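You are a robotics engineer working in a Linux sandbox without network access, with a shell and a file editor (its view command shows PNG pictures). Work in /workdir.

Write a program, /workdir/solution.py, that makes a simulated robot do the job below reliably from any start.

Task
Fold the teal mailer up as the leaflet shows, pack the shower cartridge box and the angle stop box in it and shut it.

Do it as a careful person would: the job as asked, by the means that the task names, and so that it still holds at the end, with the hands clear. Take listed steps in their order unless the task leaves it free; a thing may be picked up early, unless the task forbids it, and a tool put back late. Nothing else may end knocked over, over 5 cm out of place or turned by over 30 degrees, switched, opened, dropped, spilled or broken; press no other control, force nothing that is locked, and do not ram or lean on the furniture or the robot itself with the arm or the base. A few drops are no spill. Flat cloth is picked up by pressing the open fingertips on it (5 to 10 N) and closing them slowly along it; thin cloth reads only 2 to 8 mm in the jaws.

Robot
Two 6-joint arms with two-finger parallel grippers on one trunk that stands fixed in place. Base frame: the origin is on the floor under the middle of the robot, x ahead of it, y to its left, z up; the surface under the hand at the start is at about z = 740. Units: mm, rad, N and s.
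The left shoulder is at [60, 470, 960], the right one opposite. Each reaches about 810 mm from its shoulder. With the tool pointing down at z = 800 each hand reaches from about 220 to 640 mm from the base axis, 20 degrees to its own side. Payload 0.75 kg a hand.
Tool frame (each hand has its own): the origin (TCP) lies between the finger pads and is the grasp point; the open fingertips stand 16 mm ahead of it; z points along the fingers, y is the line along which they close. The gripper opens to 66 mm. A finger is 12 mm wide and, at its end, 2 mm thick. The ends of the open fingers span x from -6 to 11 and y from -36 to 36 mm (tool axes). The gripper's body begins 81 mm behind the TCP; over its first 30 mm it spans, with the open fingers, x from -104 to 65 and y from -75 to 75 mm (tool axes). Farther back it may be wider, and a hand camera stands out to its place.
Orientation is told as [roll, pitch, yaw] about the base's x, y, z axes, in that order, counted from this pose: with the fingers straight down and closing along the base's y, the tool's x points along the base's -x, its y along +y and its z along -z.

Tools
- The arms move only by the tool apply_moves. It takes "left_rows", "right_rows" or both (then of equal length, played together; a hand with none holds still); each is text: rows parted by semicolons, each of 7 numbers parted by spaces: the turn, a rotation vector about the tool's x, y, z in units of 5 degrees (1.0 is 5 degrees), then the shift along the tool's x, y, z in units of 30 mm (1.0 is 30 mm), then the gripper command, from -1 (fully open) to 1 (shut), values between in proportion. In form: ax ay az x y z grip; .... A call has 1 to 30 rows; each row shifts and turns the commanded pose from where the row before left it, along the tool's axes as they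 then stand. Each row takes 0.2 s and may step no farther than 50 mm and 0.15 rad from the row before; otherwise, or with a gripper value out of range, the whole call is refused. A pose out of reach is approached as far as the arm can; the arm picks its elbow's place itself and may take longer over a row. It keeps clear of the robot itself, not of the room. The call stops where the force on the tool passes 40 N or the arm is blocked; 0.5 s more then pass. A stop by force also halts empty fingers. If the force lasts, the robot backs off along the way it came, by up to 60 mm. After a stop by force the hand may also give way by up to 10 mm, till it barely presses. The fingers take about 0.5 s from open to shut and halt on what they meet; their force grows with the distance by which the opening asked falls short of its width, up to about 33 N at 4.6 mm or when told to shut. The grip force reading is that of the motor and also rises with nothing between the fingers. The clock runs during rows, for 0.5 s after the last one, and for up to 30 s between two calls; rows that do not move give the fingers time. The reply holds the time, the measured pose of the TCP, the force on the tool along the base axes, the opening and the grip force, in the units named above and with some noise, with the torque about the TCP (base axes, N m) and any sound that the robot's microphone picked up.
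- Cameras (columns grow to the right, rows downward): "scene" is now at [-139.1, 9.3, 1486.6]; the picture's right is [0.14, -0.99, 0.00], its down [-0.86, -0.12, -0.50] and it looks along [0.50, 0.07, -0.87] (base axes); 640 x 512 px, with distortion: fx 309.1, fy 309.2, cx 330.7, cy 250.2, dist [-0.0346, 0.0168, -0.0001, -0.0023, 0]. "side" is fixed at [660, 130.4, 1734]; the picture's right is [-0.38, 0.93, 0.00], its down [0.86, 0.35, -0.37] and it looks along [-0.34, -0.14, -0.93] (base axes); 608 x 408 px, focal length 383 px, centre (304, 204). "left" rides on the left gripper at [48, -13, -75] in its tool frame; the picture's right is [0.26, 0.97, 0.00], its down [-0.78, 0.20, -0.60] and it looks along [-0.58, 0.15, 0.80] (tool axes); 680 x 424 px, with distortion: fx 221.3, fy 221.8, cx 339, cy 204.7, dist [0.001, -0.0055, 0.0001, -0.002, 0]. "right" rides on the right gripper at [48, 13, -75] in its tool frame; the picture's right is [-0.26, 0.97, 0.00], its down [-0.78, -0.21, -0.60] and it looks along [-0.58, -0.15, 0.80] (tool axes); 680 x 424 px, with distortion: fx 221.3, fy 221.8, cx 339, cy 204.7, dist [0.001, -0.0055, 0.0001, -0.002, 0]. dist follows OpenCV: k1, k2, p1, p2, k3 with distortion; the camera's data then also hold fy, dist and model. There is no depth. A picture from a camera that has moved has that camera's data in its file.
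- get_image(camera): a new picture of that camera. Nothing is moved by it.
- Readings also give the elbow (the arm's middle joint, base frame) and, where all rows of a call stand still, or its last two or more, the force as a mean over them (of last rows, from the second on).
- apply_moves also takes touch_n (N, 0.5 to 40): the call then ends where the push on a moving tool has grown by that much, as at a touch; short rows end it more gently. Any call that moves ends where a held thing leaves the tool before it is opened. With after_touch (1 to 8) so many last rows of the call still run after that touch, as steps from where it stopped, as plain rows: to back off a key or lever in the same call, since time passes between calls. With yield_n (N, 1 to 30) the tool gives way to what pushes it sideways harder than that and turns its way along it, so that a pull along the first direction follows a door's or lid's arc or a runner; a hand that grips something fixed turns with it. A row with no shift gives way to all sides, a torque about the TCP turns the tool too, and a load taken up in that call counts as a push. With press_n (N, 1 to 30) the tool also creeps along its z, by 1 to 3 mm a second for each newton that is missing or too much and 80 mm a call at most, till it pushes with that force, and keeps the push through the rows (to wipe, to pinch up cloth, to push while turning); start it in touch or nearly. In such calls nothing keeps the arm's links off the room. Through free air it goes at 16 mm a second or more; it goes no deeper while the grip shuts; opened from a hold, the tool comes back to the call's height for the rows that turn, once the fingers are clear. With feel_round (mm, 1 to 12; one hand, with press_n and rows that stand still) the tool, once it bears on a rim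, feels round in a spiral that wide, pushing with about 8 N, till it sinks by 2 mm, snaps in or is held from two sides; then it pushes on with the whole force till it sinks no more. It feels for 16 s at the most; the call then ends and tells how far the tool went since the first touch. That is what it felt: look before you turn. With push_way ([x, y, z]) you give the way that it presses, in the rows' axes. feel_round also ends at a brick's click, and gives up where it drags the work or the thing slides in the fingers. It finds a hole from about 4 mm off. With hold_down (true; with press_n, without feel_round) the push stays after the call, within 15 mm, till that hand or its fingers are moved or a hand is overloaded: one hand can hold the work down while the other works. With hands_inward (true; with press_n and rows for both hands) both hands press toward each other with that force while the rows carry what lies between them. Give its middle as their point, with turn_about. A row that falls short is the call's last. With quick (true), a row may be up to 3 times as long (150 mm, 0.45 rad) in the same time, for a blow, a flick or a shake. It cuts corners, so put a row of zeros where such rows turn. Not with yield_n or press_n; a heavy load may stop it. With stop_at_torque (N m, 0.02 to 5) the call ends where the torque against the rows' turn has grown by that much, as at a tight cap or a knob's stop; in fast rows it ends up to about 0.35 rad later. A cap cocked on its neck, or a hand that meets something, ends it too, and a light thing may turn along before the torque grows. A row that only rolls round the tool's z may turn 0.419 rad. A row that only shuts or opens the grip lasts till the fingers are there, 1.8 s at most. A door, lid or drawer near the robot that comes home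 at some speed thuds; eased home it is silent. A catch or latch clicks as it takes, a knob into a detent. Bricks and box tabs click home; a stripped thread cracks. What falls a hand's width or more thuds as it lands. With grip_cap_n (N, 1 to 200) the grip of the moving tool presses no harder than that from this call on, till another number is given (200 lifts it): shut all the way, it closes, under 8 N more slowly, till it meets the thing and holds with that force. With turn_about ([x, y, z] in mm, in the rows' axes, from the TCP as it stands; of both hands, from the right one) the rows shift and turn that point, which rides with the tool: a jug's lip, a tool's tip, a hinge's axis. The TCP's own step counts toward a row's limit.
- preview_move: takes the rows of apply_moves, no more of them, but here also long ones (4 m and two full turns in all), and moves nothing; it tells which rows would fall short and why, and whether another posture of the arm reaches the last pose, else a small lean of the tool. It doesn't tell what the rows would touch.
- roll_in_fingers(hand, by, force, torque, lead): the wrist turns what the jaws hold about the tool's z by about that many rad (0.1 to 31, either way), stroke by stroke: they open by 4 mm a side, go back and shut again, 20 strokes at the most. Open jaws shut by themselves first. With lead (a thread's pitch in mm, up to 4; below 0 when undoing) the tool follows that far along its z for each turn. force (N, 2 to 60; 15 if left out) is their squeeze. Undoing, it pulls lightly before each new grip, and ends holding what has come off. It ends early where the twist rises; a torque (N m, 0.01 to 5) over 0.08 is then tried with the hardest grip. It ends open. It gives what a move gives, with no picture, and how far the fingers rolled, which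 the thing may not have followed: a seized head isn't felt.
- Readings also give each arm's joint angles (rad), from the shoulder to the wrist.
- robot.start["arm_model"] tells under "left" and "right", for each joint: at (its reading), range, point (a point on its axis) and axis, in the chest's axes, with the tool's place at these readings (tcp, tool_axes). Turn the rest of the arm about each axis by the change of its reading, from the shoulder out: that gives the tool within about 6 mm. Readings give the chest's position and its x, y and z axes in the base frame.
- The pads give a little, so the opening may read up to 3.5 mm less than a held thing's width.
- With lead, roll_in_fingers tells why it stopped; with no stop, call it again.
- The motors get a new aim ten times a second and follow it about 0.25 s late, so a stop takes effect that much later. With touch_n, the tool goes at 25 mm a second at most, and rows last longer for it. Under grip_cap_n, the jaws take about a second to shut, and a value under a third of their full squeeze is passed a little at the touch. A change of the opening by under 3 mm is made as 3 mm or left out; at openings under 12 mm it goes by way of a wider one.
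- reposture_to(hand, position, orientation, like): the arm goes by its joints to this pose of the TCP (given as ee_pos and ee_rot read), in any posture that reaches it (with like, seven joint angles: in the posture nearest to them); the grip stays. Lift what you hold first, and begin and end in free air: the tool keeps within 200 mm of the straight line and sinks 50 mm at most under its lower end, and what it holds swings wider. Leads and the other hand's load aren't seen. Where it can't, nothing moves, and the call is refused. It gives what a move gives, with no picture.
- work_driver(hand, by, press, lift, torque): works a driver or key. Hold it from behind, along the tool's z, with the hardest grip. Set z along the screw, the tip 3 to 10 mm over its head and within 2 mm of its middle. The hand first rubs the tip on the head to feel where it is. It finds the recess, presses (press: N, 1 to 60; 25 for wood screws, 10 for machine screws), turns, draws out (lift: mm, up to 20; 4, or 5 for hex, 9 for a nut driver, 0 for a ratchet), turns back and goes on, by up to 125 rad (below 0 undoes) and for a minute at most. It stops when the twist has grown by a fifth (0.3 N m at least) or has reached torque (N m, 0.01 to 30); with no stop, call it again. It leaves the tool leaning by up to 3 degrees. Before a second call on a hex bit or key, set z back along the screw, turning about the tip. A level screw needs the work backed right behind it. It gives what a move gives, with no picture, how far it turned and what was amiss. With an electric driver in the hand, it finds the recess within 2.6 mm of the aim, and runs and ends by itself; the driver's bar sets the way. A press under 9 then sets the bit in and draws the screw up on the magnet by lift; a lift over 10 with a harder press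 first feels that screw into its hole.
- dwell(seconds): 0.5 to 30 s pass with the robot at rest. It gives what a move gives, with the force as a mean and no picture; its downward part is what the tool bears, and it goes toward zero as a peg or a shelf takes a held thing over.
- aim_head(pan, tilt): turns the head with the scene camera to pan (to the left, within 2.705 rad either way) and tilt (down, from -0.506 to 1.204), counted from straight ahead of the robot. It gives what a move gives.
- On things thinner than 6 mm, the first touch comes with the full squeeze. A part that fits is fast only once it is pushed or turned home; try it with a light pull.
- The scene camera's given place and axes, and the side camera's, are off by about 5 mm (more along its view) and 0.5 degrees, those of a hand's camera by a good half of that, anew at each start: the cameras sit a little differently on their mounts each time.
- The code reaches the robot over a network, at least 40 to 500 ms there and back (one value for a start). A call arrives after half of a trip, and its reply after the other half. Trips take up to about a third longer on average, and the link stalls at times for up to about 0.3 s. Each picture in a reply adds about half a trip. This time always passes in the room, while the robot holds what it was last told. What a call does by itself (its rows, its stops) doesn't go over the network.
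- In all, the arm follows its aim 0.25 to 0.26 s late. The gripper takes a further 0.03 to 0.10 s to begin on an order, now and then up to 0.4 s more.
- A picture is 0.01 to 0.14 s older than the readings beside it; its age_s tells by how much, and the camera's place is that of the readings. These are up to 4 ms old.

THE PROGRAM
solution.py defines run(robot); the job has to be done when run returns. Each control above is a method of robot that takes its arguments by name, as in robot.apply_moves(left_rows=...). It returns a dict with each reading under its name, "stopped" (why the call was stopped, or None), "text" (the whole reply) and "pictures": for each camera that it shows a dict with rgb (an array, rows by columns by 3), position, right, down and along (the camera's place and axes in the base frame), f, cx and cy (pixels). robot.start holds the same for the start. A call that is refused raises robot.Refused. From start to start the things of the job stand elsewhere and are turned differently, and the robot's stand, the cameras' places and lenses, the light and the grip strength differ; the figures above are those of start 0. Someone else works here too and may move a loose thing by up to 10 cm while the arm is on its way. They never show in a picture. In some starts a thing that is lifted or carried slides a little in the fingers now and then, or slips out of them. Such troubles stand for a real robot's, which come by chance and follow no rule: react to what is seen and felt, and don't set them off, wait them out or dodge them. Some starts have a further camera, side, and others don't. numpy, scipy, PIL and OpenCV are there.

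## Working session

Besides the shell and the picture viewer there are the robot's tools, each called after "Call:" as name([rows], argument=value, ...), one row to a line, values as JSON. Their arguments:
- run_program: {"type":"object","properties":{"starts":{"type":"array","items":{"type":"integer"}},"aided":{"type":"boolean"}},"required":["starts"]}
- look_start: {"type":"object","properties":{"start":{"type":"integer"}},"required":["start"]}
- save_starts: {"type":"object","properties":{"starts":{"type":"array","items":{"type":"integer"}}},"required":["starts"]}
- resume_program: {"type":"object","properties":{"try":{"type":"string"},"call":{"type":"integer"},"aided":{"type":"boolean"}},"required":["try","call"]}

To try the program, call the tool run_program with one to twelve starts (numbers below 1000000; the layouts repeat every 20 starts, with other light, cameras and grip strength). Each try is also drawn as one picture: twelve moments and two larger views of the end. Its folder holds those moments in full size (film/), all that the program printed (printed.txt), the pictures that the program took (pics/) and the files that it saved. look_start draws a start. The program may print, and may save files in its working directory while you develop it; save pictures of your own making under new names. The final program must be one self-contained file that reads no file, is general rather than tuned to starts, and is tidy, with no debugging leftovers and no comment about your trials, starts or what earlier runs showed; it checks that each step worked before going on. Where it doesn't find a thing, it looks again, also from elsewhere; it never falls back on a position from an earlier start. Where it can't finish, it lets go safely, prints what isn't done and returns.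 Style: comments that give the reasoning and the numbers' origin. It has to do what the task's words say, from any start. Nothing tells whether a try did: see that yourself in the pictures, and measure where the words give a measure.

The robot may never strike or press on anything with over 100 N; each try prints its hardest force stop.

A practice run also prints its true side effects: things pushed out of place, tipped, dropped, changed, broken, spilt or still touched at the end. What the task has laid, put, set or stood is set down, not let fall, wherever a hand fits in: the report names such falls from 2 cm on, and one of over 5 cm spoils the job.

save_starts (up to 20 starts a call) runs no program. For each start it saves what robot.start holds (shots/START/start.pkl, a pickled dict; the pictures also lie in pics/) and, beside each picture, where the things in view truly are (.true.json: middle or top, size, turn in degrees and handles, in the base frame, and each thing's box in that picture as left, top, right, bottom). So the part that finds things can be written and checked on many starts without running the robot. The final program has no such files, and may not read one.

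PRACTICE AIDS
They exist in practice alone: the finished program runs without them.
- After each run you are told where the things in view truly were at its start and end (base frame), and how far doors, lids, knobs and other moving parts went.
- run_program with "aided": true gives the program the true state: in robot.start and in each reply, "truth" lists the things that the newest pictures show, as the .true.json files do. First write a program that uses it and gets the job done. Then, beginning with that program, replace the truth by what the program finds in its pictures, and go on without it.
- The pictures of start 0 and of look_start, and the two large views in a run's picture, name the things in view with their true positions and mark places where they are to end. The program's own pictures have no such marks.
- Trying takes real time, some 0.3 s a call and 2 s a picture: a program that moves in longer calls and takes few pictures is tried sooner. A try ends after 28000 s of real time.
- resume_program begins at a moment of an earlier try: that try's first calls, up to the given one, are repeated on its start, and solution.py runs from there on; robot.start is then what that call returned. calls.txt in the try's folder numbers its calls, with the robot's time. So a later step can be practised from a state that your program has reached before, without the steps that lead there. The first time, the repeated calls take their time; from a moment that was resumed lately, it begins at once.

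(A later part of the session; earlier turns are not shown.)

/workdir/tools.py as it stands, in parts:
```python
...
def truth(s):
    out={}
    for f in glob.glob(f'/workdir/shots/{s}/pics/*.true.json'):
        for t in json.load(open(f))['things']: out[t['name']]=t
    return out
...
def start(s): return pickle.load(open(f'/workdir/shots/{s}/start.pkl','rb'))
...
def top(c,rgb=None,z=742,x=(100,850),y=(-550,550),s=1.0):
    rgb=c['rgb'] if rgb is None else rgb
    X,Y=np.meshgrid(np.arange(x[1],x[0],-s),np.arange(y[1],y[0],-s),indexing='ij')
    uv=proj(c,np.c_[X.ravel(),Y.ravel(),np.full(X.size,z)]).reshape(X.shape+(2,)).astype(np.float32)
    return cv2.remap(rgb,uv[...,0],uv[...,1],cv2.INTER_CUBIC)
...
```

```bash
cd /workdir && sed -n 330,660p dev/f_job.py
```

```text
            angles = vec(outer, *(rests[1:] + 8 * bent))
            edge, Q = self.side_edge(side, angles, -10)
            slope = max(angles.sum(), dip - 6)
            p = edge - depth * (X * cosd(slope) + EZ * sind(slope))
            return dict(p=np.r_[p[:2], max(p[2], TABLE + 3.5)], force=Q[:, 2] * 1.3 * bent)

        arm.work_with(TIP - EY * side * OPEN / 2)
        first = touch(rests[0], 0)['p']
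        first[2] = max(first[2] - 8, TABLE + 2.5)
        arm.fly(arm.swing_way(first + 35 * X + 50 * EZ, slant(-X, dip, side), opening=OPEN))
        arm.fly([dict(p=first + 35 * X + 4 * EZ)], within=1.5)
        arm.follow([dict(p=first + 30 * X), dict(p=first, step=4)])
        self.say('under', arm)
        for part in np.array_split(np.linspace(rests[0], 97, 24), 3):
            self.sweep(arm, holder, [touch(angle, strain(angle, rests[0]) / 1.15) for angle in part])
            self.say('side %.0f' % part[-1], arm, holder)
        self.call('dwell', seconds=10)
        self.sweep(arm, holder, [touch(angle, 0) for angle in np.linspace(90, 35, 10)])
        arm.fly([dict(p=arm.p + 45 * X), dict(p=arm.p + 55 * X + 70 * EZ)])
        sight.expect('outer' + END[side], 50, 6)
        self.say('side')

    def roll_side(self, arm, holder):
        """One finger rolls the inner wall over; the other then closes on the outer wall from outside."""
        sight, side = self.sight, arm.side
        X = sight.axes()[0] * side
        rests = vec(*(sight.angle(name + END[side]) for name in ('outer', 'rim', 'inner')))

        def touch(angles, clear=0, depth=None):
            total = sum(angles)
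            dip, depth = np.interp(total, (70, 130, 180, 235), (78, 70, 70, 95)), depth or np.interp(total, (110, 160, 220), (16, 20, 18))
            edge, Q = self.side_edge(side, angles, -23)
            slope = max(total, dip + 17)
            tip = edge - depth * (X * cosd(slope) + EZ * sind(slope)) + clear * X
            R = slant(-X, dip, -side)
            outward = side * R[:, 1]
            thick = np.interp(total, (150, 210), (2, 0))
            opening = min((95 - (tip - sight.centre()) @ X) / sind(dip), OPEN) if total > 175 else OPEN
            return dict(p=tip + outward * (opening / 2 + thick), R=R, opening=opening,
                        force=Q[:, 2] * np.interp(total, (rests.sum(), 120, 180, 230), (0, 2, 2.5, 0)))

        arm.work_with(TIP)
        first = touch(rests, 14)
        arm.fly(arm.swing_way(first['p'] + 50 * EZ, first['R'], opening=OPEN))
        arm.fly([dict(p=first['p'])], within=2)
        stages = [rests, (90, rests[1] + 10, rests[2] + 10), (90, 90, max(rests[2] + 12, 25)), (90, 97, 50)]
        for a, b in zip(stages, stages[1:]):
            self.sweep(arm, holder, [touch(angles) for angles in np.linspace(a, b, 13)[1:]])
            self.say('roll %s' % np.array(b), arm, holder)
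            if b is stages[2] and sight.angle('outer' + END[-side]) > 60:
                # The hands would meet from here on, and the flap is now pushed downward anyway.
                holder.fly(self.unpin(holder))
                self.park(holder)
        self.sweep(arm, holder, [touch(stages[-1], depth=depth) for depth in (15, 12, 9, 6, 4)])
        self.say('low', arm)
        shut = sight.point(side * 90, -23, 11)
        for cap in (20, 30):
            arm.follow([dict(p=shut - X * 3, opening=0, force=0 * EZ, n=4)], grip_cap_n=cap)
            self.say('shut', arm)
            if arm.gap() < 11:
                break
        arm.follow([dict(p=shut, R=slant(-X, 91, -side), n=3)], grip_cap_n=7)
        self.say('level', arm)
        for down in (2, 4, 6, 7):
            arm.follow([dict(p=shut - down * EZ, force=-min(3 * down, 10) * EZ, n=3)])
            self.say('seat', arm)
        arm.follow([dict(n=3)], grip_cap_n=4)
        self.say('soft', arm)
        arm.follow([dict(force=0 * EZ, n=2), dict(opening=16, n=3)])
        self.say('open', arm)
        arm.follow([dict(opening=50, n=3)])
        self.say('open', arm)
        self.lift_off(arm, by=90)
        if holder.force.any():
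            holder.fly(self.unpin(holder))
        for name in ('outer', 'rim', 'inner'):
            sight.expect(name + END[side], 90, 3)
        for wall in ('front', 'back'):
            sight.expect(wall, 89, 2)

    def hold_ears(self, arm):
        """Press the two ears of the arm's own side down, which draws the front and back walls upright."""
        sight, side = self.sight, arm.side
        X, Y, _ = sight.axes()
        R = self.abreast(arm, 25)
        arm.work_with(vec(19.5, 0, -20))  # the fingers' underside, 36 mm from their tips

        def touch(t):
            a, b = (sight.posed(wall + ' ear' + END[side], vec(side * 113, way * 98.5, CARD / 2),
                                {wall: sight.angle(wall) * (1 - t) + 92 * t})[0] for wall, way in (('back', 1), ('front', -1)))
            return dict(p=(a + b) / 2, opening=min((a - b) @ Y - 19, OPEN), force=-10 * EZ)

        first = touch(0)
        arm.fly(arm.swing_way(first['p'] + 50 * EZ, R, opening=first['opening']))
        arm.fly([dict(p=first['p'] + 6 * EZ)], within=1.5)
        arm.follow([dict(first, n=4)])
        self.say('on ears', arm)
        for t in (0.25, 0.5, 0.75, 1):
            arm.follow([dict(touch(t), n=2)])
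            self.say('ears held', arm)

    def pick(self, arm, centre, yaw, size):
        """Take a box from above, across its width."""
        p = vec(*centre[:2], TABLE + size[2] - 14)
        R = min((frame(-EZ, heading(yaw + turn)) for turn in (90, -90)), key=lambda R: abs(arm.kin.posture(p, R)[5]))
        arm.work_with(TIP)
        arm.fly(arm.swing_way(p + 90 * EZ, R, opening=OPEN))
        self.picture(arm.hand)
        arm.fly([dict(p=p + 40 * EZ)], within=1.5)
        self.picture(arm.hand)
        arm.fly([dict(p=p, step=10)])
        arm.follow([dict(opening=0, n=12)], grip_cap_n=8)
        self.say('gripped', arm)
        arm.follow([dict(p=p + 15 * EZ, step=5), dict(p=p + 90 * EZ)])
        self.say('lifted', arm)
        self.picture(arm.hand)

    def place(self, arm, x, closing, size):
        """Set the held box down inside, the hand leaning away from the lid."""
        sight, side = self.sight, arm.side
        X, Y, _ = sight.axes()
        p, down = sight.point(x, 1, CARD + size[2] - 14), rot(X, 18) @ -EZ
        R = frame(down, closing)
        R = max((R, R @ rot(EZ, 180)), key=lambda R: R[:, 0] @ (Y + side * X))
        arm.fly(arm.swing_way(sight.point(side * 190, -10, 110), R))
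        arm.fly([dict(p=p + 75 * EZ), dict(p=p + 45 * EZ)], within=1.5)
        self.say('over', arm)
        self.picture(arm.hand)
        arm.fly([dict(p=p + 12 * EZ, step=8)], within=1.5)
        self.say('low', arm)
        arm.follow([dict(p=p + 2 * EZ, step=2)])
        self.say('down', arm)
        arm.follow([dict(opening=size[1] + 7, n=4)])
        self.say('let go', arm)
        arm.fly([dict(p=p - 20 * down, step=5), dict(p=p - 20 * down + 70 * EZ), dict(p=sight.point(side * 190, -10, 130))])
        self.say('out', arm)

    def steady(self, arm, x, push):
        """Hold the box down by the rim on the arm's own side."""
        sight, side = self.sight, arm.side
        self.touch_down({arm: (sight.point(side * x, -5, 54), self.abreast(arm, 41))}, push, 56)
        self.say('steady', arm)

    def twist(self, arm, panel, point, inward, top, hold):
        """Grip a flap by its faces and turn it about its crease with the wrist.

        point, inward: where the fingertips go and the way they point, on the flat blank.
        """
        sight = self.sight
        p, Q = sight.posed(panel, point, {panel: top / 2})
        held = min((frame(inward, way) for way in (EZ, -EZ)), key=lambda R: abs(arm.kin.posture(p, Q @ R)[5]))

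        def pose(angle, back=0):
            p, Q = sight.posed(panel, point - back * held[:, 2], {panel: angle})
            return dict(p=p, R=Q @ held)

        start, rest = sight.angle(panel), top - spring(top)
        arm.work_with(TIP)
        arm.fly(arm.swing_way(**pose(start, 70), opening=36))
        arm.fly([pose(start)], within=1.5)
        arm.follow([dict(opening=0, n=4)], grip_cap_n=200)
        self.say('gripped', arm)
        for part in np.array_split(np.linspace(start, top, 27), 3):
            arm.follow([pose(angle) for angle in part])
            self.say('twist %.0f' % part[-1], arm)
        self.call('dwell', seconds=hold)
        arm.follow([pose(angle) for angle in np.linspace(top, rest, 12)])
        self.say('back', arm)
        arm.fly([dict(opening=20, n=3), pose(rest, 70)])
        sight.expect(panel, rest, 5)
        self.say('free')

    def fold_wing(self, arm):
        side = arm.side
        self.twist(arm, 'wing' + END[side], vec(side * 113, 170, CARD / 2), vec(-side * sind(20), -cosd(20), 0), 159, 30)

    def start_tuck(self, arm):
        side = arm.side
        self.twist(arm, 'tuck', vec(side * 62, 229, CARD / 2), vec(-side * cosd(10), -sind(10), 0), 98, 15)

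    def push_lid(self, arm, top, push, hold):
        """Push the lid down to `top` with the shut fingertips and hold it there."""
        sight, side = self.sight, arm.side
        R, rest = self.abreast(arm, 75), sight.angle('lid')

        def touch(angle, clear=0):
            # While the lid is steep, its top edge meets the fingers' flank, 7 mm out from their tips.
            p, Q = sight.posed('lid', vec(side * 24, 186, -clear - np.interp(angle, (0, 20, 80), (7, 3, 1.2))), {'lid': angle})
            return dict(p=p, force=Q[:, 2] * push * np.clip((angle - rest) / 15, 0, 1))

        arm.work_with(TIP)
        first = touch(rest, 10)['p']
        # The way behind the upright lid leads over the tuck flap's top.
        above = np.r_[first[:2], first[2] + np.interp(rest, (0, 45), (85, 50))]
        arm.fly([dict(p=np.r_[arm.p[:2], max(arm.p[2], above[2])])])
        arm.fly(arm.swing_way(above, R, opening=0))
        arm.fly([dict(p=first)], within=2)
        for part in np.array_split(np.linspace(rest, top, 30), 4):
            arm.follow([touch(angle) for angle in part])
            self.say('lid %.0f' % part[-1], arm)
        arm.insist(1.5, 8)
        self.say('insisted', arm)
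        self.call('dwell', seconds=hold)
        arm.follow([dict(touch(angle), force=0 * EZ) for angle in np.linspace(top, 30 if top < 90 else 80, 12)])
        arm.fly([dict(p=arm.p + 70 * EZ)])
        self.say('off')

    def steer_tuck(self, arm, bend=121):
        """Take the corner of lid and tuck flap between the fingertips and lead the flap in behind the front wall."""
        sight, side = self.sight, arm.side
        X, Y, _ = sight.axes()
        upright, rests = self.abreast(arm, 75), (sight.angle('lid'), sight.angle('tuck'))

        def straddle(lid, tuck, clear=0):
            angles = {'lid': lid, 'tuck': tuck}
            a, A = sight.posed('lid', vec(side * 24, 162, 0), angles)
            b, B = sight.posed('tuck', vec(side * 24, 229, 0), angles)
            R = rot(X, np.degrees(np.arctan2((a - b) @ EZ, (a - b) @ Y))) @ upright
            return dict(p=(a + b) / 2 - (1.2 + clear) * R[:, 2], R=R, opening=min(np.linalg.norm(a - b), OPEN),
                        force=A[:, 2] * 2 * (lid > rests[0]) + B[:, 2] * 4 * strain(tuck, rests[1]))

        arm.work_with(TIP)
        first = straddle(*rests, 10)
        arm.fly(arm.swing_way(first['p'] + 40 * EZ, first['R'], opening=first['opening']))
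        arm.fly([dict(p=first['p'])], within=2)
        stages = [rests, (52, rests[1] + 5), (52, 80), (52, 100), (54, bend), (61, bend), (66, bend), (72, bend - 2)]
        for a, b in zip(stages, stages[1:]):
            arm.follow([straddle(*angles) for angles in np.linspace(a, b, 6)[1:]], grip_cap_n=200)
            self.say('steer %s' % np.array(b), arm)
            if not arm.insist(1.5, 6):
                self.say('insisted', arm)
        arm.follow([dict(straddle(72, 95, 6), force=0 * EZ, n=3)])
        arm.fly([dict(p=arm.p - 60 * arm.R[:, 2])])
        self.say('off')

    # --- the steps, each tried until the pictures show it done
    def repeat(self, what, done, step, tries):
        for _ in range(tries):
            if done():
                return
            step()
            self.survey()
            self.note(what)
        if not done():
            raise Trouble(what)

    def bent(self, least, *panels):
        return lambda: all(self.sight.angle(panel) >= least for panel in panels)

    def pinch_front(self):
        sight = self.sight
        start = max(sight.angle('front'), 0)
        self.pinch(self.right, sight.point(74, -51.5, 0), -sight.axes()[1], 50.5, start, 40 if start < 4 else 60, up=1)
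        sight.expect('front', 5 if start < 4 else 22, 10)

    def pinch_side(self, arm):
        sight, side = self.sight, arm.side
        self.pinch(arm, sight.point(side * 148, -22, 0), sight.axes()[0] * side, 51.8, 0, 36, up=-side)
        for name, angle in (('outer', 2), ('rim', 2), ('inner', 8)):
            sight.expect(name + END[side], angle, 2 + angle / 3)

    def fold_side(self, arm, holder):
        sight, side = self.sight, arm.side
        names = [name + END[side] for name in ('outer', 'rim', 'inner')]

        def pin():
            self.pin(holder, -side * 45, -22, sight.axes()[0] * side, 72, 15, -1)

        def stand():
            pin()
            self.raise_side(arm, holder)
            holder.fly(self.unpin(holder))

        def roll():
            if sight.angle('outer' + END[-side]) > 60:
                pin()
            else:
                self.hold_ears(holder)
            self.roll_side(arm, holder)

        self.repeat('lifting the edge of the%s side' % END[side], lambda: self.side_edge(side, map(sight.angle, names))[0][2] > TABLE + 5,
                    lambda: self.pinch_side(arm), 5)
        self.repeat('raising the%s outer wall' % END[side], self.bent(38, names[0]), stand, 3)
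        self.repeat('rolling the%s inner wall in' % END[side], self.bent(78, *names), roll, 3)

    def fold_box(self):
        left, right = self.arms
        self.repeat('placing the blank', self.placed, self.drag_blank, 12)
        self.repeat('lifting the front wall', self.bent(17, 'front'), self.pinch_front, 6)
        self.repeat('raising the front wall', self.bent(70, 'front'), lambda: self.push_front(right, left, 133), 3)
        self.repeat('lifting the back wall', self.bent(14, 'back'), lambda: self.start_back(right, left), 3)
        self.repeat('raising the back wall', self.bent(70, 'back'), lambda: self.push_back(right, left, 133), 3)
        for arm, holder in ((right, left), (left, right)):
            ears = [wall + ' ear' + END[arm.side] for wall in ('front', 'back')]
            self.repeat('folding the%s ears in' % END[arm.side], self.bent(72, *ears), lambda: self.push_ears(arm, holder), 3)
        for arm, holder in ((right, left), (left, right)):
            self.fold_side(arm, holder)

    def shut_box(self):
        left, right = self.arms
        sight = self.sight

        def held(holder, x, push, step):
            self.steady(holder, x, push)
            step()
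            holder.fly(self.unpin(holder))

        def tuck_in():
            self.steer_tuck(left)
            sight.expect('lid', 70, 10)
            sight.expect('tuck', 95, 15)

        def push_lid(top, push, rest):
            self.push_lid(left, top, push, 30)
            sight.expect('lid', rest, 5)

        for arm, holder in ((right, left), (left, right)):
            self.repeat('folding the%s wing' % END[arm.side], self.bent(86.5, 'wing' + END[arm.side]),
                        lambda: held(holder, 84, 14, lambda: self.fold_wing(arm)), 3)
        self.repeat('folding the tuck flap', self.bent(40, 'tuck'), lambda: held(right, 90, 14, lambda: self.start_tuck(left)), 3)
        self.repeat('creasing the lid', self.bent(38, 'lid'), lambda: held(right, 90, 18, lambda: push_lid(82, 3, 48)), 3)
        self.repeat('leading the tuck flap in', self.bent(64, 'lid', 'tuck'), lambda: held(right, 90, 18, tuck_in), 3)
        self.repeat('pressing the lid shut', self.bent(87, 'lid'), lambda: held(right, 90, 18, lambda: push_lid(91, 5, 90)), 3)
```

```bash
cd /workdir && cat dev/z_debug.py dev/x19.py dry.py replay.py tools.py; cat /tmp/all.sh /tmp/lv.py
```

```text
# ================= development only
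import pickle, base64
np.set_printoptions(precision=1, suppress=True, linewidth=200)
TN={'front wall':'front','back wall':'back','lid':'lid','tuck flap':'tuck'}
for _e in ('left','right'):
    TN.update({f'{_e} front ear':f'front ear {_e}',f'{_e} back ear':f'back ear {_e}',f'{_e} lid wing':f'wing {_e}',f'{_e} outer wall':f'outer {_e}',f'{_e} wall top':f'rim {_e}',f'{_e} inner wall':f'inner {_e}'})
def short(n): return ''.join(w[0] for w in n.split()) if ' ' in n else n
class DevBot(Job):
    def __init__(s,robot):
        s.n=0;s.T={};s.last={};s.S={};s.mark=None
        if 'SNAP' in globals():
            d=pickle.loads(base64.b64decode(SNAP));s.robot=robot
            s.__dict__.update(d['bot']);s.arms=s.left,s.right=Arm.__new__(Arm),Arm.__new__(Arm);s.sight=Sight.__new__(Sight)
            for o,v in zip((*s.arms,s.sight),d['parts']): o.__dict__.update(v);o.bot=s
            for a in s.arms: a.__dict__.setdefault('extra',np.zeros(3));k=Kinematics.__new__(Kinematics);k.__dict__.update(a.kin);a.kin=k
        else: super().__init__(robot)
        s.upd(robot.start)
    def snap(s):
        bot={k:v for k,v in s.__dict__.items() if k not in('robot','arms','left','right','sight')}
        bot['reading']={k:v for k,v in s.reading.items() if k not in('pictures','truth','arm_model')}
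        parts=[{k:(v.__dict__ if k=='kin' else v) for k,v in o.__dict__.items() if k!='bot'} for o in (*s.arms,s.sight)]
        with open('state.pkl','ab') as f: pickle.dump(dict(n=s.n,bot=bot,parts=parts),f)
    def log(s,*a):
        if s.S.get('loud') or 'DRY' in globals(): print(*a)
        with open('log.txt','a') as f: print(*a,file=f)
    def upd(s,r):
        for t in r.get('truth') or []:
            o=s.T.get(t['name']);s.T[t['name']]=dict(t,n=s.n)
            if o and t['name'] in('teal mailer','shower cartridge box','angle stop box'):
                d=np.linalg.norm(np.subtract(o['centre'],t['centre']))
                if d>12: s.log('   moved',s.n,t['name'],o['centre'],t['centre'],o['yaw'],t['yaw'])
    def call(s,control,**k):
        s.n+=1;r=super().call(control,**k);s.upd(r)
        if r.get('stopped') or 'short' in r.get('text','') or s.extra(r): s.log('!!',s.n,control,(r.get('stopped') or '')[:70],s.extra(r)[:200])
        return r
    def picture(s,camera):
        s.snap();pic=super().picture(camera)
        if 'DRY' not in globals():
            with open('v%03d_%s.pkl'%(s.n,camera),'wb') as f: pickle.dump(dict(pic,T=s.T,rgb=cv2.imencode('.png',np.ascontiguousarray(pic['rgb']))[1]),f)
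        return pic
    def play(s,ways,**k):
        if 'DRY' in globals(): s.robot.bot=s
        return super().play(ways,**k)
    def extra(s,r):
        std=('time_s','left_','right_','chest','head pan','right joints','left joints','stopped in','stops so far')
        return ' | '.join(l for l in r.get('text','').split('\n') if l.strip() and not l.startswith(std)) if 'left_ee_pos' in r else ''
    def tang(s,name): return s.truth().get(name,0)
    def truth(s): return {TN[k[12:]]:t['now'] for k,t in s.T.items() if k[12:] in TN}
    def tr(s,full=False):
        cur={short(k):round(v) for k,v in s.truth().items()};m=s.T.get('teal mailer');o=[]
        if m: cur['M']=(*m['centre'],m['yaw'],m['tilt'])
        for k,v in cur.items():
            if (full and v!=0) or s.last.get(k,0)!=v: o.append(f'{k}={v:.0f}' if k!='M' else 'M=(%.0f %.0f %.0f y%.0f t%.0f)'%v)
        s.last=cur;return ' '.join(o)
    def say(s,tag,*arms):
        Q=s.sight.axes();o=f'#{s.n} {tag}'
        for a in arms:
            p=a.where();o+=f" {a.hand[0]}{Q@(p-s.sight.centre())} e{Q@(p-a.p)} F{np.round(Q@a.felt()).astype(int)}"+(' w%.1f'%a.gap() if 1<a.gap()<64 else '')
        s.log(o,s.tr());s.snap()
    def debug_fit(s,views,x,hits,share):
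        m=s.T.get('teal mailer');t=s.truth();o=''
        if m: o='d(%.1f %.1f %.1f)'%(x[30]-m['centre'][0],x[31]-m['centre'][1],wrap(x[32]-m['yaw']))
        o+=''.join(f' {short(k)}={x[32+INDEX[k]]:.0f}/{v:.0f}' for k,v in t.items() if abs(x[32+INDEX[k]]-v)>2.5)
        if s.S.get('verbose',1) or share<.6: s.log(f"   see#{s.n} {''.join(v.camera[0] for v in views)} {hits} {share:.2f} {o}")
        for v in views:
            off,J,_,uv,_=s.sight.match(v,x,3);im=v.rgb.copy();im[v.usable<.5]//=2
            for p,e in zip(uv,off): cv2.circle(im,tuple(np.round(p).astype(int)),0 if v.camera=='scene' else 1,(255,255,0) if abs(e)<1.5 else (255,0,0),-1)
            cv2.imwrite('o%03d_%s.jpg'%(s.n,v.camera),im[::-1,::-1,::-1] if v.camera!='scene' else im[...,::-1])
    def adopt(s,spread=.5):
        for k,v in s.truth().items(): s.sight.expect(k,v,spread)
        m=s.T['teal mailer'];s.sight.expect_place(m['centre'],m['yaw'],spread,spread)
    def sync(s,tol=14,**want):
        want={k.replace('_',' '):v for k,v in want.items()}
        if 'DRY' in globals():
            for k,v in want.items(): s.sight.expect(k,v,1)
            return
        s.snap();s.call('get_image',camera='scene');s.adopt();s.say('sync')
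        if s.T['teal mailer']['tilt']>4 or any(abs(s.tang(k)-v)>tol for k,v in want.items()): raise Trouble('off %s'%want)
    def survey(s):
        if 'DRY' in globals(): return super().survey()
        if s.S.get('low') and s.placed_once():
            s.fly({a:s.view_way(a,200,0,105,45) for a in s.arms if not a.force.any()})
            s.picture('left');s.picture('right')
        if not s.S.get('truth'): return super().survey()
        keep=s.sight.x.copy(),s.sight.P.copy(),[a.offsets for a in s.arms]
        ok=super().survey()
        if s.placed_once():
            s.sight.x,s.sight.P=keep[:2]
            for a,o in zip(s.arms,keep[2]): a.offsets=o
            s.adopt()
        return True
    def placed_once(s): return s.S.get('placed')
    def placed(s):
        r=super().placed()
        if r: s.S['placed']=1
        return r
    def note(s,what):
        s.snap();cur=s.tr(True).split(' M=');prev=s.S.get('prev',[]);s.S['prev']=cur[0].split()
        o=f"#{s.n} {what}: "+' '.join(c for c in cur[0].split() if c not in prev)+' '+cur[-1]
        s.log('==',o)
        if 'DRY' not in globals() and not s.S.get('loud'): s.S.setdefault('notes',[]).append(o)
def run(robot):
    b=DevBot(robot)
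    try: main(b)
    except Trouble as e:
        import traceback;print('TROUBLE',e,[f.name+':%d'%f.lineno for f in traceback.extract_tb(e.__traceback__)][2:])
    finally: b.snap();print(*b.S.get('notes',[])[-2:],sep='\n');print('END',b.n,b.tr(True))
def main(b):
    S=b.sight;L,R=b.arms
    b.S.update(truth=1,low=1)
    if b.n==0:
        b.park(*b.arms);S.find_blank();b.calibrate();b.note('cal')
    b.fold_box()
    for A,name,x,c in ((L,'shower cartridge box',-29,1),(R,'angle stop box',46,0)):
        t=b.T[name];b.S['w']=t['size'][1]
        b.pick(A,t['centre'],t['yaw'],t['size'])
        b.place(A,x,S.axes()[c],t['size']);b.S['w']=0
        b.survey();t=b.T[name];b.note('%s %s %.0f %.0f'%(name,S.axes()@(t['centre']-S.centre()),t['yaw']-S.yaw(),t['tilt']))
    b.shut_box()
    b.park(L,R)
"""dry.py START [-v]: runs solution.py on an ideal robot; reports reach and clearances"""
import sys,os,io,contextlib,traceback,base64
sys.path.insert(0,'/workdir')
from tools import *
os.makedirs('/tmp/dry',exist_ok=True);os.chdir('/workdir')
sn=int(sys.argv[1]);st=start(sn);st['truth']=list(truth(sn).values())
G={'DRY':True};exec(compile(open('solution.py').read(),'solution.py','exec'),G);os.chdir('/tmp/dry')
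if os.path.exists('state.pkl'): os.remove('state.pkl')
from scipy.spatial.transform import Rotation as Rot
R0=np.diag([-1.,1,-1])
def hull(w):
    o=[]
    for s in(-1,1):
        for z,r in((12,3),(2,5),(-12,8),(-28,11),(-46,14),(-66,16)): o.append((3,s*(w/2+r),z,r))
    for y in(-57,-28,0,28,57): o.append((0,y,-98,20))
    o+=[(-45,0,-112,22),(-80,0,-112,26),(35,0,-88,14),(48,0,-80,18),(0,0,-130,32),(0,0,-165,30),(0,0,-200,34)]
    return np.array(o,float)
def paneldist(c,R,t,poly):
    q=(c-t)@R;P=np.array(poly,np.float32)
    d=np.array([-cv2.pointPolygonTest(P,(float(a),float(b)),True) for a,b in q[:,:2]]).clip(0)
    return np.hypot(d,(np.abs(q[:,2]-1.5)-1.5).clip(0))
def update(self,views,**k): return True
def find(self):
    m=self.bot.T['teal mailer'];self.expect_place(m['centre'],m['yaw'],1,1);return True
G['Sight'].update=update;G['Sight'].find_blank=find;G['Sight'].view=lambda s,c:s.bot.picture(c)
class Mock:
    class Refused(Exception): pass
    def __init__(s):
        s.start=st;s.r={k:v for k,v in st.items() if k not in('pictures','truth')};s.a={};s.n=0;d=None
        if 'SNAP' in G:
            d=pickle.loads(base64.b64decode(G['SNAP']));s.r=dict(d['bot']['reading']);s.start=s.r;s.n=d['n']
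        for i,h in enumerate(('left','right')):
            s.a[h]=dict(p=np.array(s.r[h+'_ee_pos']),R=Rot.from_euler('xyz',s.r[h+'_ee_rot']).as_matrix()@R0,w=s.r[h+'_opening'],k=G['Kinematics'](st,h),q=np.array(s.r[h+'_joint angles'])[G['JOINTS']])
            if d: s.a[h].update(p=d['parts'][i]['sent'][0],R=d['parts'][i]['sent'][1])
            s.a[h]['qm']=s.a[h]['q'].copy()
    def apply_moves(s,**k):
        s.n+=1
        rows={h:[list(map(float,r.split())) for r in k[h+'_rows'].split(';')] for h in s.a if h+'_rows' in k}
        n=len(next(iter(rows.values())));worst={};PR,Pt,_,_=s.bot.sight.panels()
        flying=any(f.name=='fly' for f in traceback.extract_stack()) and not s.bot.S.get('held')
        def note(k,v): worst[k]=min(worst.get(k,1e9),v)
        for i in range(n):
            C={}
            for h,a in s.a.items():
                arm=s.bot.arm(h)
                if h in rows:
                    r=np.array(rows[h][i])
                    if np.linalg.norm(r[:3])*np.radians(5)>.15 or np.linalg.norm(r[3:6])*30>50: print('REFUSED',s.n,r,file=sys.stderr)
                    a['p']=a['p']+a['R']@r[3:6]*30;a['R']=a['R']@G['expm'](np.radians(r[:3]*5));a['w']=max(33*(1-r[6]),s.bot.S.get('w',0))
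                    q,e=a['k'].inverse(a['p'],a['R'],a['q'])
                    a['q']=q;q=q-arm.lag[:,0];a['qm']=np.clip(a['qm'],q-arm.lag[:,1],q+arm.lag[:,1])
                    if i==n-1 and arm.force.any(): a['qm']=arm.q.copy()
                a['m']=a['k'].forward(a['qm'])[:2]
                p,R,_,pt=a['k'].forward(a['qm']+arm.offsets);H=hull(a['w'])
                low=min((p+R@[0,y*a['w']/2,16])[2] for y in(-1,1));p=p+[0,0,max(0,740-low)]
                c=p+H[:,:3]@R.T
                link=np.array([pt[2]+(pt[4]-pt[2])*t for t in np.linspace(0,.9,7)])
                C[h]=(np.r_[c,link],np.r_[H[:,3],[35]*7])
                if h in rows:
                    c,r=C[h];big=r>15
                    note(h+' table',(c[big,2]-r[big]-740).min()+6)
                    note(h+' deck',(np.hypot(np.maximum(c[:,0]-172,0),np.maximum(c[:,2]-835,0))-r).min())
                    note(h+' leaflet',(600+np.maximum(c[:,2]-740,0)*.3-c[:,0]-r).min())
                    note(h+' wrist',abs(np.degrees(a['q'][4])))
                    for nm,Q,t in zip(G['PANELS'],PR,Pt): note(h+' '+nm,(paneldist(c[big],Q,t,G['PANELS'][nm][3])-r[big]).min()+6)
                    if flying:
                        for nm,Q,t in zip(G['PANELS'],PR,Pt): note(h+' finger in flight '+nm,(paneldist(c[~big],Q,t,G['PANELS'][nm][3])-r[~big]).min()+13)
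            note('hands',(np.linalg.norm(C['left'][0][:,None]-C['right'][0],axis=2)-C['left'][1][:,None]-C['right'][1]).min())
        bad={k:int(v) for k,v in worst.items() if v<12}
        if bad: print('   ** CLOSE',s.n,[f.name+':%d'%f.lineno for f in traceback.extract_stack() if f.filename=='solution.py' and f.name not in('run','call','play','fly','follow','go')][-2:],bad,file=sys.stderr)
        s.r=dict(s.r,text='',stopped=None)
        for h,a in s.a.items():
            q=np.zeros(7);q[G['JOINTS']]=a['qm']
            s.r.update({h+'_ee_pos':a['m'][0],h+'_ee_rot':Rot.from_matrix(a['m'][1]@R0).as_euler('xyz'),h+'_opening':a['w'],h+'_joint angles':q})
        return s.r
    def dwell(s,**k): s.n+=1;return s.r
    def aim_head(s,**k): s.n+=1;return s.r
    def get_image(s,camera): s.n+=1;return dict(pictures={camera:st['pictures'].get(camera)})
out=io.StringIO()
try:
    with contextlib.redirect_stdout(out if '-v' not in sys.argv else sys.stdout): G['run'](Mock())
    print('dry ok',[l for l in out.getvalue().split('\n') if l.startswith(('TROUBLE','END'))])
except Exception: print(out.getvalue()[-400:]);print(traceback.format_exc()[-900:])
"""replay.py RUN [from to]: run the present vision code over a recorded run"""
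import sys,glob,pickle,time,os,re
import numpy as np,cv2
sys.path.insert(0,'/workdir')
from tools import snaps
G={}
exec(''.join(open(f).read() for f in sorted(glob.glob('/workdir/dev/[a-z]_*.py'))),G)
globals().update({k:v for k,v in G.items() if not k.startswith('__') and k!='run'})
def lv(f):
    d=pickle.load(open(f,'rb'));d['rgb']=cv2.imdecode(d['rgb'],1);return d
def exact(T):
    """mailer pose from all the fresh pivots and flat centres"""
    m=T['teal mailer'];return np.r_[m['centre'][:2],m['yaw']]
class Replay(Job):
    def __init__(s,run):
        s.dir=sorted(glob.glob(f'/workdir/runs/{run}*'),key=len)[0];s.snaps=snaps(run);d=s.snaps[min(s.snaps)]
        s.files={int(f.split('/')[-1][1:4]):f for f in glob.glob(s.dir+'/v*.pkl')}
        st=pickle.load(open('/workdir/shots/%d/start.pkl'%(int(run.split('start')[1])%20),'rb'))
        s.robot=None;s.reading=st;s.arms=s.left,s.right=Arm(s,'left'),Arm(s,'right');s.sight=Sight(s);s.sight.mounts=d['parts'][2]['mounts']
        for a,v in zip(s.arms,d['parts']): a.kin.__dict__.update(v['kin'])
        s.out=[];s.draw=False;s.quiet=False
    def cam(s,n): return s.files[n].split('_')[-1][:-4] if n in s.files else None
    def picture(s,camera):
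        s.n+=1;assert s.cam(s.n)==camera,(s.n,camera);s.reading=s.snaps[s.n-1]['bot']['reading'];d=lv(s.files[s.n]);s.T=d['T'];return d
    def truth(s): return {TN[k[12:]]:(t['now'],s.n-t['n']) for k,t in s.T.items() if k[12:] in TN}
    def debug_fit(s,views,x,hits,share):
        t=s.truth();o='';d=np.zeros(3)
        if 'teal mailer' in s.T: d=x[30:33]-exact(s.T);d[2]=wrap(d[2]);o='d(%.1f %.1f %.1f)'%tuple(d)
        o+=''.join(f' {short(k)}={x[32+INDEX[k]]:.0f}/{v:.0f}'+('?' if age>12 else '') for k,(v,age) in t.items() if abs(x[32+INDEX[k]]-v)>2.5)
        s.out.append(dict(n=s.n,d=d,share=share,err={k:(x[32+INDEX[k]]-v,v) for k,(v,age) in t.items() if age<12},k=len(views)))
        s.line=f"#{s.n} {''.join(v.camera[0] for v in views)} {hits} {share:.2f} {o}"
        if s.draw:
            for v in views:
                off,J,_,uv,_=s.sight.match(v,x,3);im=v.rgb.copy();im[v.usable<.5]//=2;im=cv2.resize(im,None,fx=2,fy=2,interpolation=cv2.INTER_CUBIC)
                for p,e in zip(uv,off): cv2.circle(im,tuple(np.round(p*2+.5).astype(int)),1,(255,255,0) if abs(e)<1.5 else (255,0,0),-1)
                cv2.imwrite('/workdir/pics/o%03d_%s.jpg'%(s.n,v.camera),im[::-1,::-1,::-1] if v.camera!='scene' else im[...,::-1])
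    def groups(s):
        ns=sorted(s.files);first=[n for n in ns[1:] if s.cam(n)=='scene'][0]
        yield 'find',ns[0]
        for n in ns[1:]:
            if n<first: yield 'cal',n
            elif (s.cam(n),s.cam(n+1),s.cam(n+2))==('scene','left','right'): yield 'survey',n
    def step(s,kind,n):
        s.n=n-1;S=s.sight
        if kind=='find': return S.find([S.view('scene')],True)
        if kind=='cal': return S.calibrate(s.cam(n))
        d=s.snaps[n-1]['parts'][2]
        if d['P'][30,30]>100: S.expect_place(d['x'][30:32],d['x'][32],12,6)
        for k,i in INDEX.items():
            if i and d['P'][32+i,32+i]>2: S.expect(k,d['x'][32+i],d['P'][32+i,32+i]**.5)
        S.loosen();ok=S.find([S.view(c) for c in('scene','left','right')])
        for e in END.values():
            if all(S.angle(k+e)>78 for k in('outer','inner')) and 'outer'+e not in S.fast:
                S.settle({k+e:89.5 for k in('outer','rim','inner','front ear','back ear')})
                if len(S.fast)>5: S.settle(dict(front=89.5,back=89.5))
        return ok
if __name__=='__main__':
    b=Replay(sys.argv[1]);lo,hi=map(int,sys.argv[2:4]) if len(sys.argv)>3 else (0,9999)
    for kind,n in b.groups():
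        if n>hi: break
        b.draw=len(sys.argv)>3 and n>=lo;t=time.time();ok=b.step(kind,n)
        if n>=lo and (kind!='cal' or not ok or os.environ.get('CAL')): print(b.line,'' if ok else 'REFUSED','%.1fs'%(time.time()-t))
import json,glob,pickle,numpy as np
def truth(s):
    out={}
    for f in glob.glob(f'/workdir/shots/{s}/pics/*.true.json'):
        for t in json.load(open(f))['things']: out[t['name']]=t
    return out
import cv2
def start(s): return pickle.load(open(f'/workdir/shots/{s}/start.pkl','rb'))
def ray(c,uv):
    uv=np.array(uv,float).reshape(-1,1,2)
    K=np.array([[c['f'],0,c['cx']],[0,c.get('fy',c['f']),c['cy']],[0,0,1]])
    n=cv2.undistortPoints(uv,K,np.array(c.get('dist',[0]*5),float)).reshape(-1,2)
    d=n[:,:1]*np.array(c['right'])+n[:,1:]*np.array(c['down'])+np.array(c['along'])
    return d/np.linalg.norm(d,axis=1,keepdims=True)
def onz(c,uv,z=740):
    d=ray(c,uv); p=np.array(c['position'])
    return p+d*((z-p[2])/d[:,2:])
def proj(c,P):
    P=np.array(P,float).reshape(-1,3)-np.array(c['position'])
    Q=np.c_[P@np.array(c['right']),P@np.array(c['down']),P@np.array(c['along'])]
    K=np.array([[c['f'],0,c['cx']],[0,c.get('fy',c['f']),c['cy']],[0,0,1]])
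    return cv2.projectPoints(Q,np.zeros(3),np.zeros(3),K,np.array(c.get('dist',[0]*5),float))[0].reshape(-1,2)
def tri(cs,uvs):
    A=np.zeros((3,3));b=np.zeros(3)
    for c,uv in zip(cs,uvs):
        d=ray(c,uv)[0];M=np.eye(3)-np.outer(d,d);A+=M;b+=M@np.array(c['position'])
    return np.linalg.solve(A,b)
def top(c,rgb=None,z=742,x=(100,850),y=(-550,550),s=1.0):
    rgb=c['rgb'] if rgb is None else rgb
    X,Y=np.meshgrid(np.arange(x[1],x[0],-s),np.arange(y[1],y[0],-s),indexing='ij')
    uv=proj(c,np.c_[X.ravel(),Y.ravel(),np.full(X.size,z)]).reshape(X.shape+(2,)).astype(np.float32)
    return cv2.remap(rgb,uv[...,0],uv[...,1],cv2.INTER_CUBIC)
def snaps(run):
    f=open(sorted(glob.glob(f"/workdir/runs/{run}*/state.pkl"),key=len)[0],'rb');o={}
    while True:
        try: d=pickle.load(f)
        except EOFError: return o
        o[d['n']]=d
def scat(panels,cols,w=330,h=200,fn='/workdir/pics/s.png'):
    rows=(len(panels)+cols-1)//cols;im=np.full((rows*h,cols*w,3),255,np.uint8)
    for k,(t,x,y) in enumerate(panels):
        x,y=np.array(x,float),np.array(y,float);ox,oy=(k%cols)*w,(k//cols)*h
        x0,x1,y0,y1=x.min(),x.max()+1e-9,y.min(),y.max()+1e-9
        f=lambda a,b:(int(ox+10+(a-x0)/(x1-x0)*(w-20)),int(oy+h-10-(b-y0)/(y1-y0)*(h-35)))
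        cv2.rectangle(im,f(x0,y0),f(x1,y1),(180,180,180))
        if x0<0<x1: cv2.line(im,f(0,y0),f(0,y1),(180,180,180))
        if y0<0<y1: cv2.line(im,f(x0,0),f(x1,0),(180,180,180))
        for a,b in zip(x,y): cv2.circle(im,f(a,b),2,(200,0,0),-1)
        cv2.putText(im,f'{t} x{x0:.3g}..{x1:.3g} y{y0:.3g}..{y1:.3g}',(ox+5,oy+15),0,.38,(0,0,0))
    cv2.imwrite(fn,im)
from PIL import Image
def load(fn):
    fn=fn.replace('.png','').replace('.json','')
    c=json.load(open(fn+'.json'));c['rgb']=np.array(Image.open(fn+'.png').convert('RGB'));return c
#!/bin/bash
cd /workdir; printf '%s\n' "$@" | OMP_NUM_THREADS=1 xargs -P 2 -I{} sh -c 'python3 replay.py {} > /tmp/rp_{}.txt 2>&1'
for r in "$@"; do echo "--- $r"; sed 's/ [ri][rl]=\(89\|90\)\/[0-9]*//g;s/  [0-9.]*s$//' /tmp/rp_$r.txt; done
import sys,pickle,cv2,glob,numpy as np
def lv(f):
    d=pickle.load(open(f,'rb'));d['rgb']=cv2.imdecode(d['rgb'],1);return d
if __name__=='__main__':
    run=sys.argv[1];sc=float(sys.argv[2]);cols=int(sys.argv[3]);ims=[]
    for n in sys.argv[4:]:
        f=glob.glob(f'/workdir/runs/{run}/v{int(n):03d}_*.pkl')[0];im=lv(f)['rgb'][...,::-1]
        if 'scene' in f: im=cv2.resize(im[170:340,200:473],(680,424),interpolation=cv2.INTER_CUBIC)
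        else: im=im[::-1,::-1]
        im=cv2.resize(im,None,fx=sc,fy=sc,interpolation=cv2.INTER_AREA);cv2.putText(im,f.split('/')[-1][:-4],(3,12),0,.45,(0,255,255));ims.append(im)
    while len(ims)%cols: ims.append(ims[0]*0)
    cv2.imwrite('/workdir/pics/s.png',np.vstack([np.hstack(ims[i:i+cols]) for i in range(0,len(ims),cols)]))
```

```bash
cd /workdir && python3 /tmp/lv.py 055_start17 0.6 4 411 416 420 425 439 442 446 452 462 463 464 && python3 - <<'E'
from tools import *
for s in range(20):
    t=truth(s)
    print(s,[ (k[:6],t[k]['centre'][:2],t[k]['yaw']) for k in ('teal mailer','shower cartridge box','angle stop box')],[ (k[:10],t[k]['centre'][:2]) for k in t if not k.startswith(('teal','shower','angle'))])
E
```

```text
0 [('teal m', [404.0, -1.0], -122.0), ('shower', [502.0, 275.0], 131.0), ('angle ', [326.0, -323.0], 99.0)] []
1 [('teal m', [416.0, -28.0], -24.0), ('shower', [460.0, 250.0], -22.0), ('angle ', [311.0, -308.0], 32.0)] []
2 [('teal m', [402.0, 60.0], -75.0), ('shower', [311.0, 343.0], -133.0), ('angle ', [256.0, -370.0], 118.0)] []
3 [('teal m', [358.0, -99.0], 19.0), ('shower', [346.0, 382.0], 163.0), ('angle ', [437.0, -299.0], 116.0)] []
4 [('teal m', [424.0, -47.0], -151.0), ('shower', [475.0, 375.0], -70.0), ('angle ', [242.0, -294.0], -167.0)] []
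5 [('teal m', [402.0, -22.0], -88.0), ('shower', [488.0, 238.0], -36.0), ('angle ', [405.0, -358.0], 173.0)] []
6 [('teal m', [391.0, -81.0], -11.0), ('shower', [489.0, 262.0], -20.0), ('angle ', [365.0, -397.0], -121.0)] []
7 [('teal m', [490.0, 40.0], 88.0), ('shower', [314.0, 315.0], -68.0), ('angle ', [548.0, -311.0], -163.0)] []
8 [('teal m', [367.0, -35.0], -109.0), ('shower', [486.0, 309.0], -95.0), ('angle ', [446.0, -330.0], -8.0)] []
9 [('teal m', [375.0, -78.0], 18.0), ('shower', [335.0, 304.0], -24.0), ('angle ', [380.0, -305.0], 60.0)] []
10 [('teal m', [417.0, -20.0], -149.0), ('shower', [569.0, 288.0], -104.0), ('angle ', [447.0, -310.0], 75.0)] []
11 [('teal m', [326.0, -75.0], -74.0), ('shower', [273.0, 240.0], -54.0), ('angle ', [273.0, -314.0], -64.0)] []
12 [('teal m', [430.0, -68.0], -148.0), ('shower', [384.0, 278.0], 46.0), ('angle ', [424.0, -353.0], 31.0)] []
13 [('teal m', [390.0, 57.0], 153.0), ('shower', [488.0, 237.0], 171.0), ('angle ', [576.0, -293.0], 42.0)] []
14 [('teal m', [356.0, 101.0], 138.0), ('shower', [375.0, 328.0], 42.0), ('angle ', [331.0, -380.0], -178.0)] []
15 [('teal m', [433.0, 12.0], 174.0), ('shower', [408.0, 243.0], 36.0), ('angle ', [388.0, -328.0], 77.0)] []
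16 [('teal m', [424.0, -81.0], 118.0), ('shower', [331.0, 225.0], 151.0), ('angle ', [532.0, -380.0], 94.0)] []
17 [('teal m', [425.0, -11.0], 143.0), ('shower', [545.0, 338.0], 106.0), ('angle ', [374.0, -317.0], 60.0)] []
18 [('teal m', [443.0, 106.0], 144.0), ('shower', [368.0, 300.0], -139.0), ('angle ', [496.0, -334.0], 35.0)] []
19 [('teal m', [430.0, -120.0], -19.0), ('shower', [469.0, 285.0], 58.0), ('angle ', [503.0, -298.0], 28.0)] []
```

View /workdir/pics/s.png

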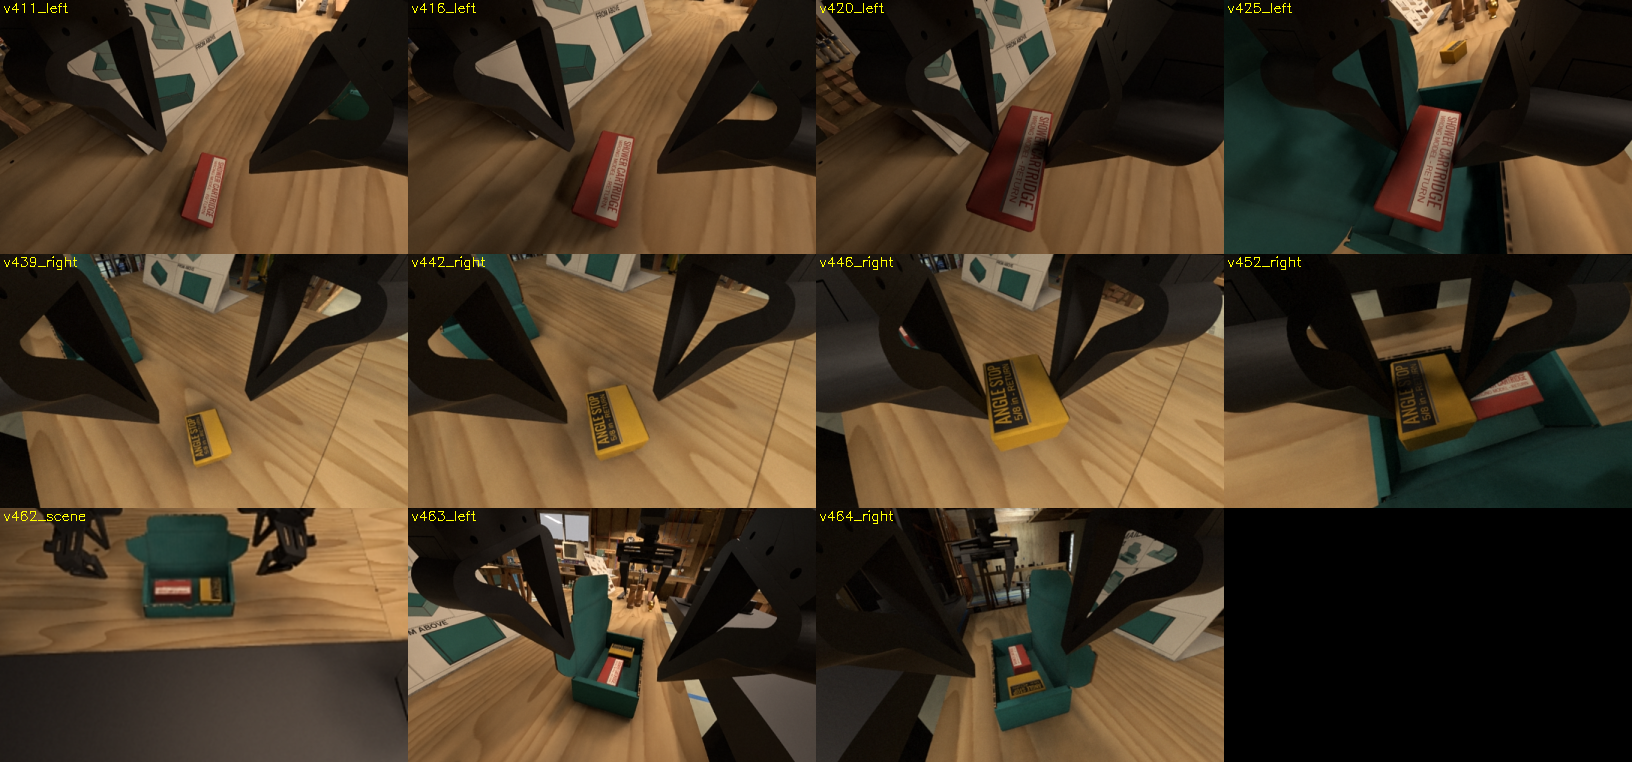

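Call:
save_starts(starts=[100,101,102,103,104,105,106,107,108,109,110,111,112,113,114,115,116,117,118,119])

```text
shots/100: start.pkl, pics/000_scene.true.json, pics/000_right.true.json, pics/000_left.true.json, pics/000_side.true.json
shots/101: start.pkl, pics/000_scene.true.json, pics/000_right.true.json, pics/000_left.true.json, pics/000_side.true.json
shots/102: start.pkl, pics/000_scene.true.json, pics/000_right.true.json, pics/000_left.true.json, pics/000_side.true.json
shots/103: start.pkl, pics/000_scene.true.json, pics/000_right.true.json, pics/000_left.true.json, pics/000_side.true.json
shots/104: start.pkl, pics/000_scene.true.json, pics/000_right.true.json, pics/000_left.true.json, pics/000_side.true.json
shots/105: start.pkl, pics/000_scene.true.json, pics/000_right.true.json, pics/000_left.true.json, pics/000_side.true.json
shots/106: start.pkl, pics/000_scene.true.json, pics/000_right.true.json, pics/000_left.true.json, pics/000_side.true.json
shots/107: start.pkl, pics/000_scene.true.json, pics/000_right.true.json, pics/000_left.true.json, pics/000_side.true.json
shots/108: start.pkl, pics/000_scene.true.json, pics/000_right.true.json, pics/000_left.true.json, pics/000_side.true.json
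shots/109: start.pkl, pics/000_scene.true.json, pics/000_right.true.json, pics/000_left.true.json, pics/000_side.true.json
shots/110: start.pkl, pics/000_scene.true.json, pics/000_right.true.json, pics/000_left.true.json, pics/000_side.true.json
shots/111: start.pkl, pics/000_scene.true.json, pics/000_right.true.json, pics/000_left.true.json, pics/000_side.true.json
shots/112: start.pkl, pics/000_scene.true.json, pics/000_right.true.json, pics/000_left.true.json, pics/000_side.true.json
shots/113: start.pkl, pics/000_scene.true.json, pics/000_right.true.json, pics/000_left.true.json, pics/000_side.true.json
shots/114: start.pkl, pics/000_scene.true.json, pics/000_right.true.json, pics/000_left.true.json, pics/000_side.true.json
shots/115: start.pkl, pics/000_scene.true.json, pics/000_right.true.json, pics/000_left.true.json, pics/000_side.true.json
shots/116: start.pkl, pics/000_scene.true.json, pics/000_right.true.json, pics/000_left.true.json, pics/000_side.true.json
shots/117: start.pkl, pics/000_scene.true.json, pics/000_right.true.json, pics/000_left.true.json, pics/000_side.true.json
shots/118: start.pkl, pics/000_scene.true.json, pics/000_right.true.json, pics/000_left.true.json, pics/000_side.true.json
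shots/119: start.pkl, pics/000_scene.true.json, pics/000_right.true.json, pics/000_left.true.json, pics/000_side.true.json
```

```bash
cd /workdir && python3 - <<'E'
from tools import *
ims=[]
for s in range(20):
    c=start(s)['pictures']['scene'];im=top(c,z=760,x=(180,700),y=(-620,520),s=2.8)
    im=np.ascontiguousarray(im[...,::-1]);cv2.putText(im,str(s),(3,12),0,.45,(0,255,255));ims.append(im)
cv2.imwrite('pics/s.png',np.vstack([np.hstack(ims[i:i+4]) for i in range(0,20,4)]))
E
```

```text
(no output)
```

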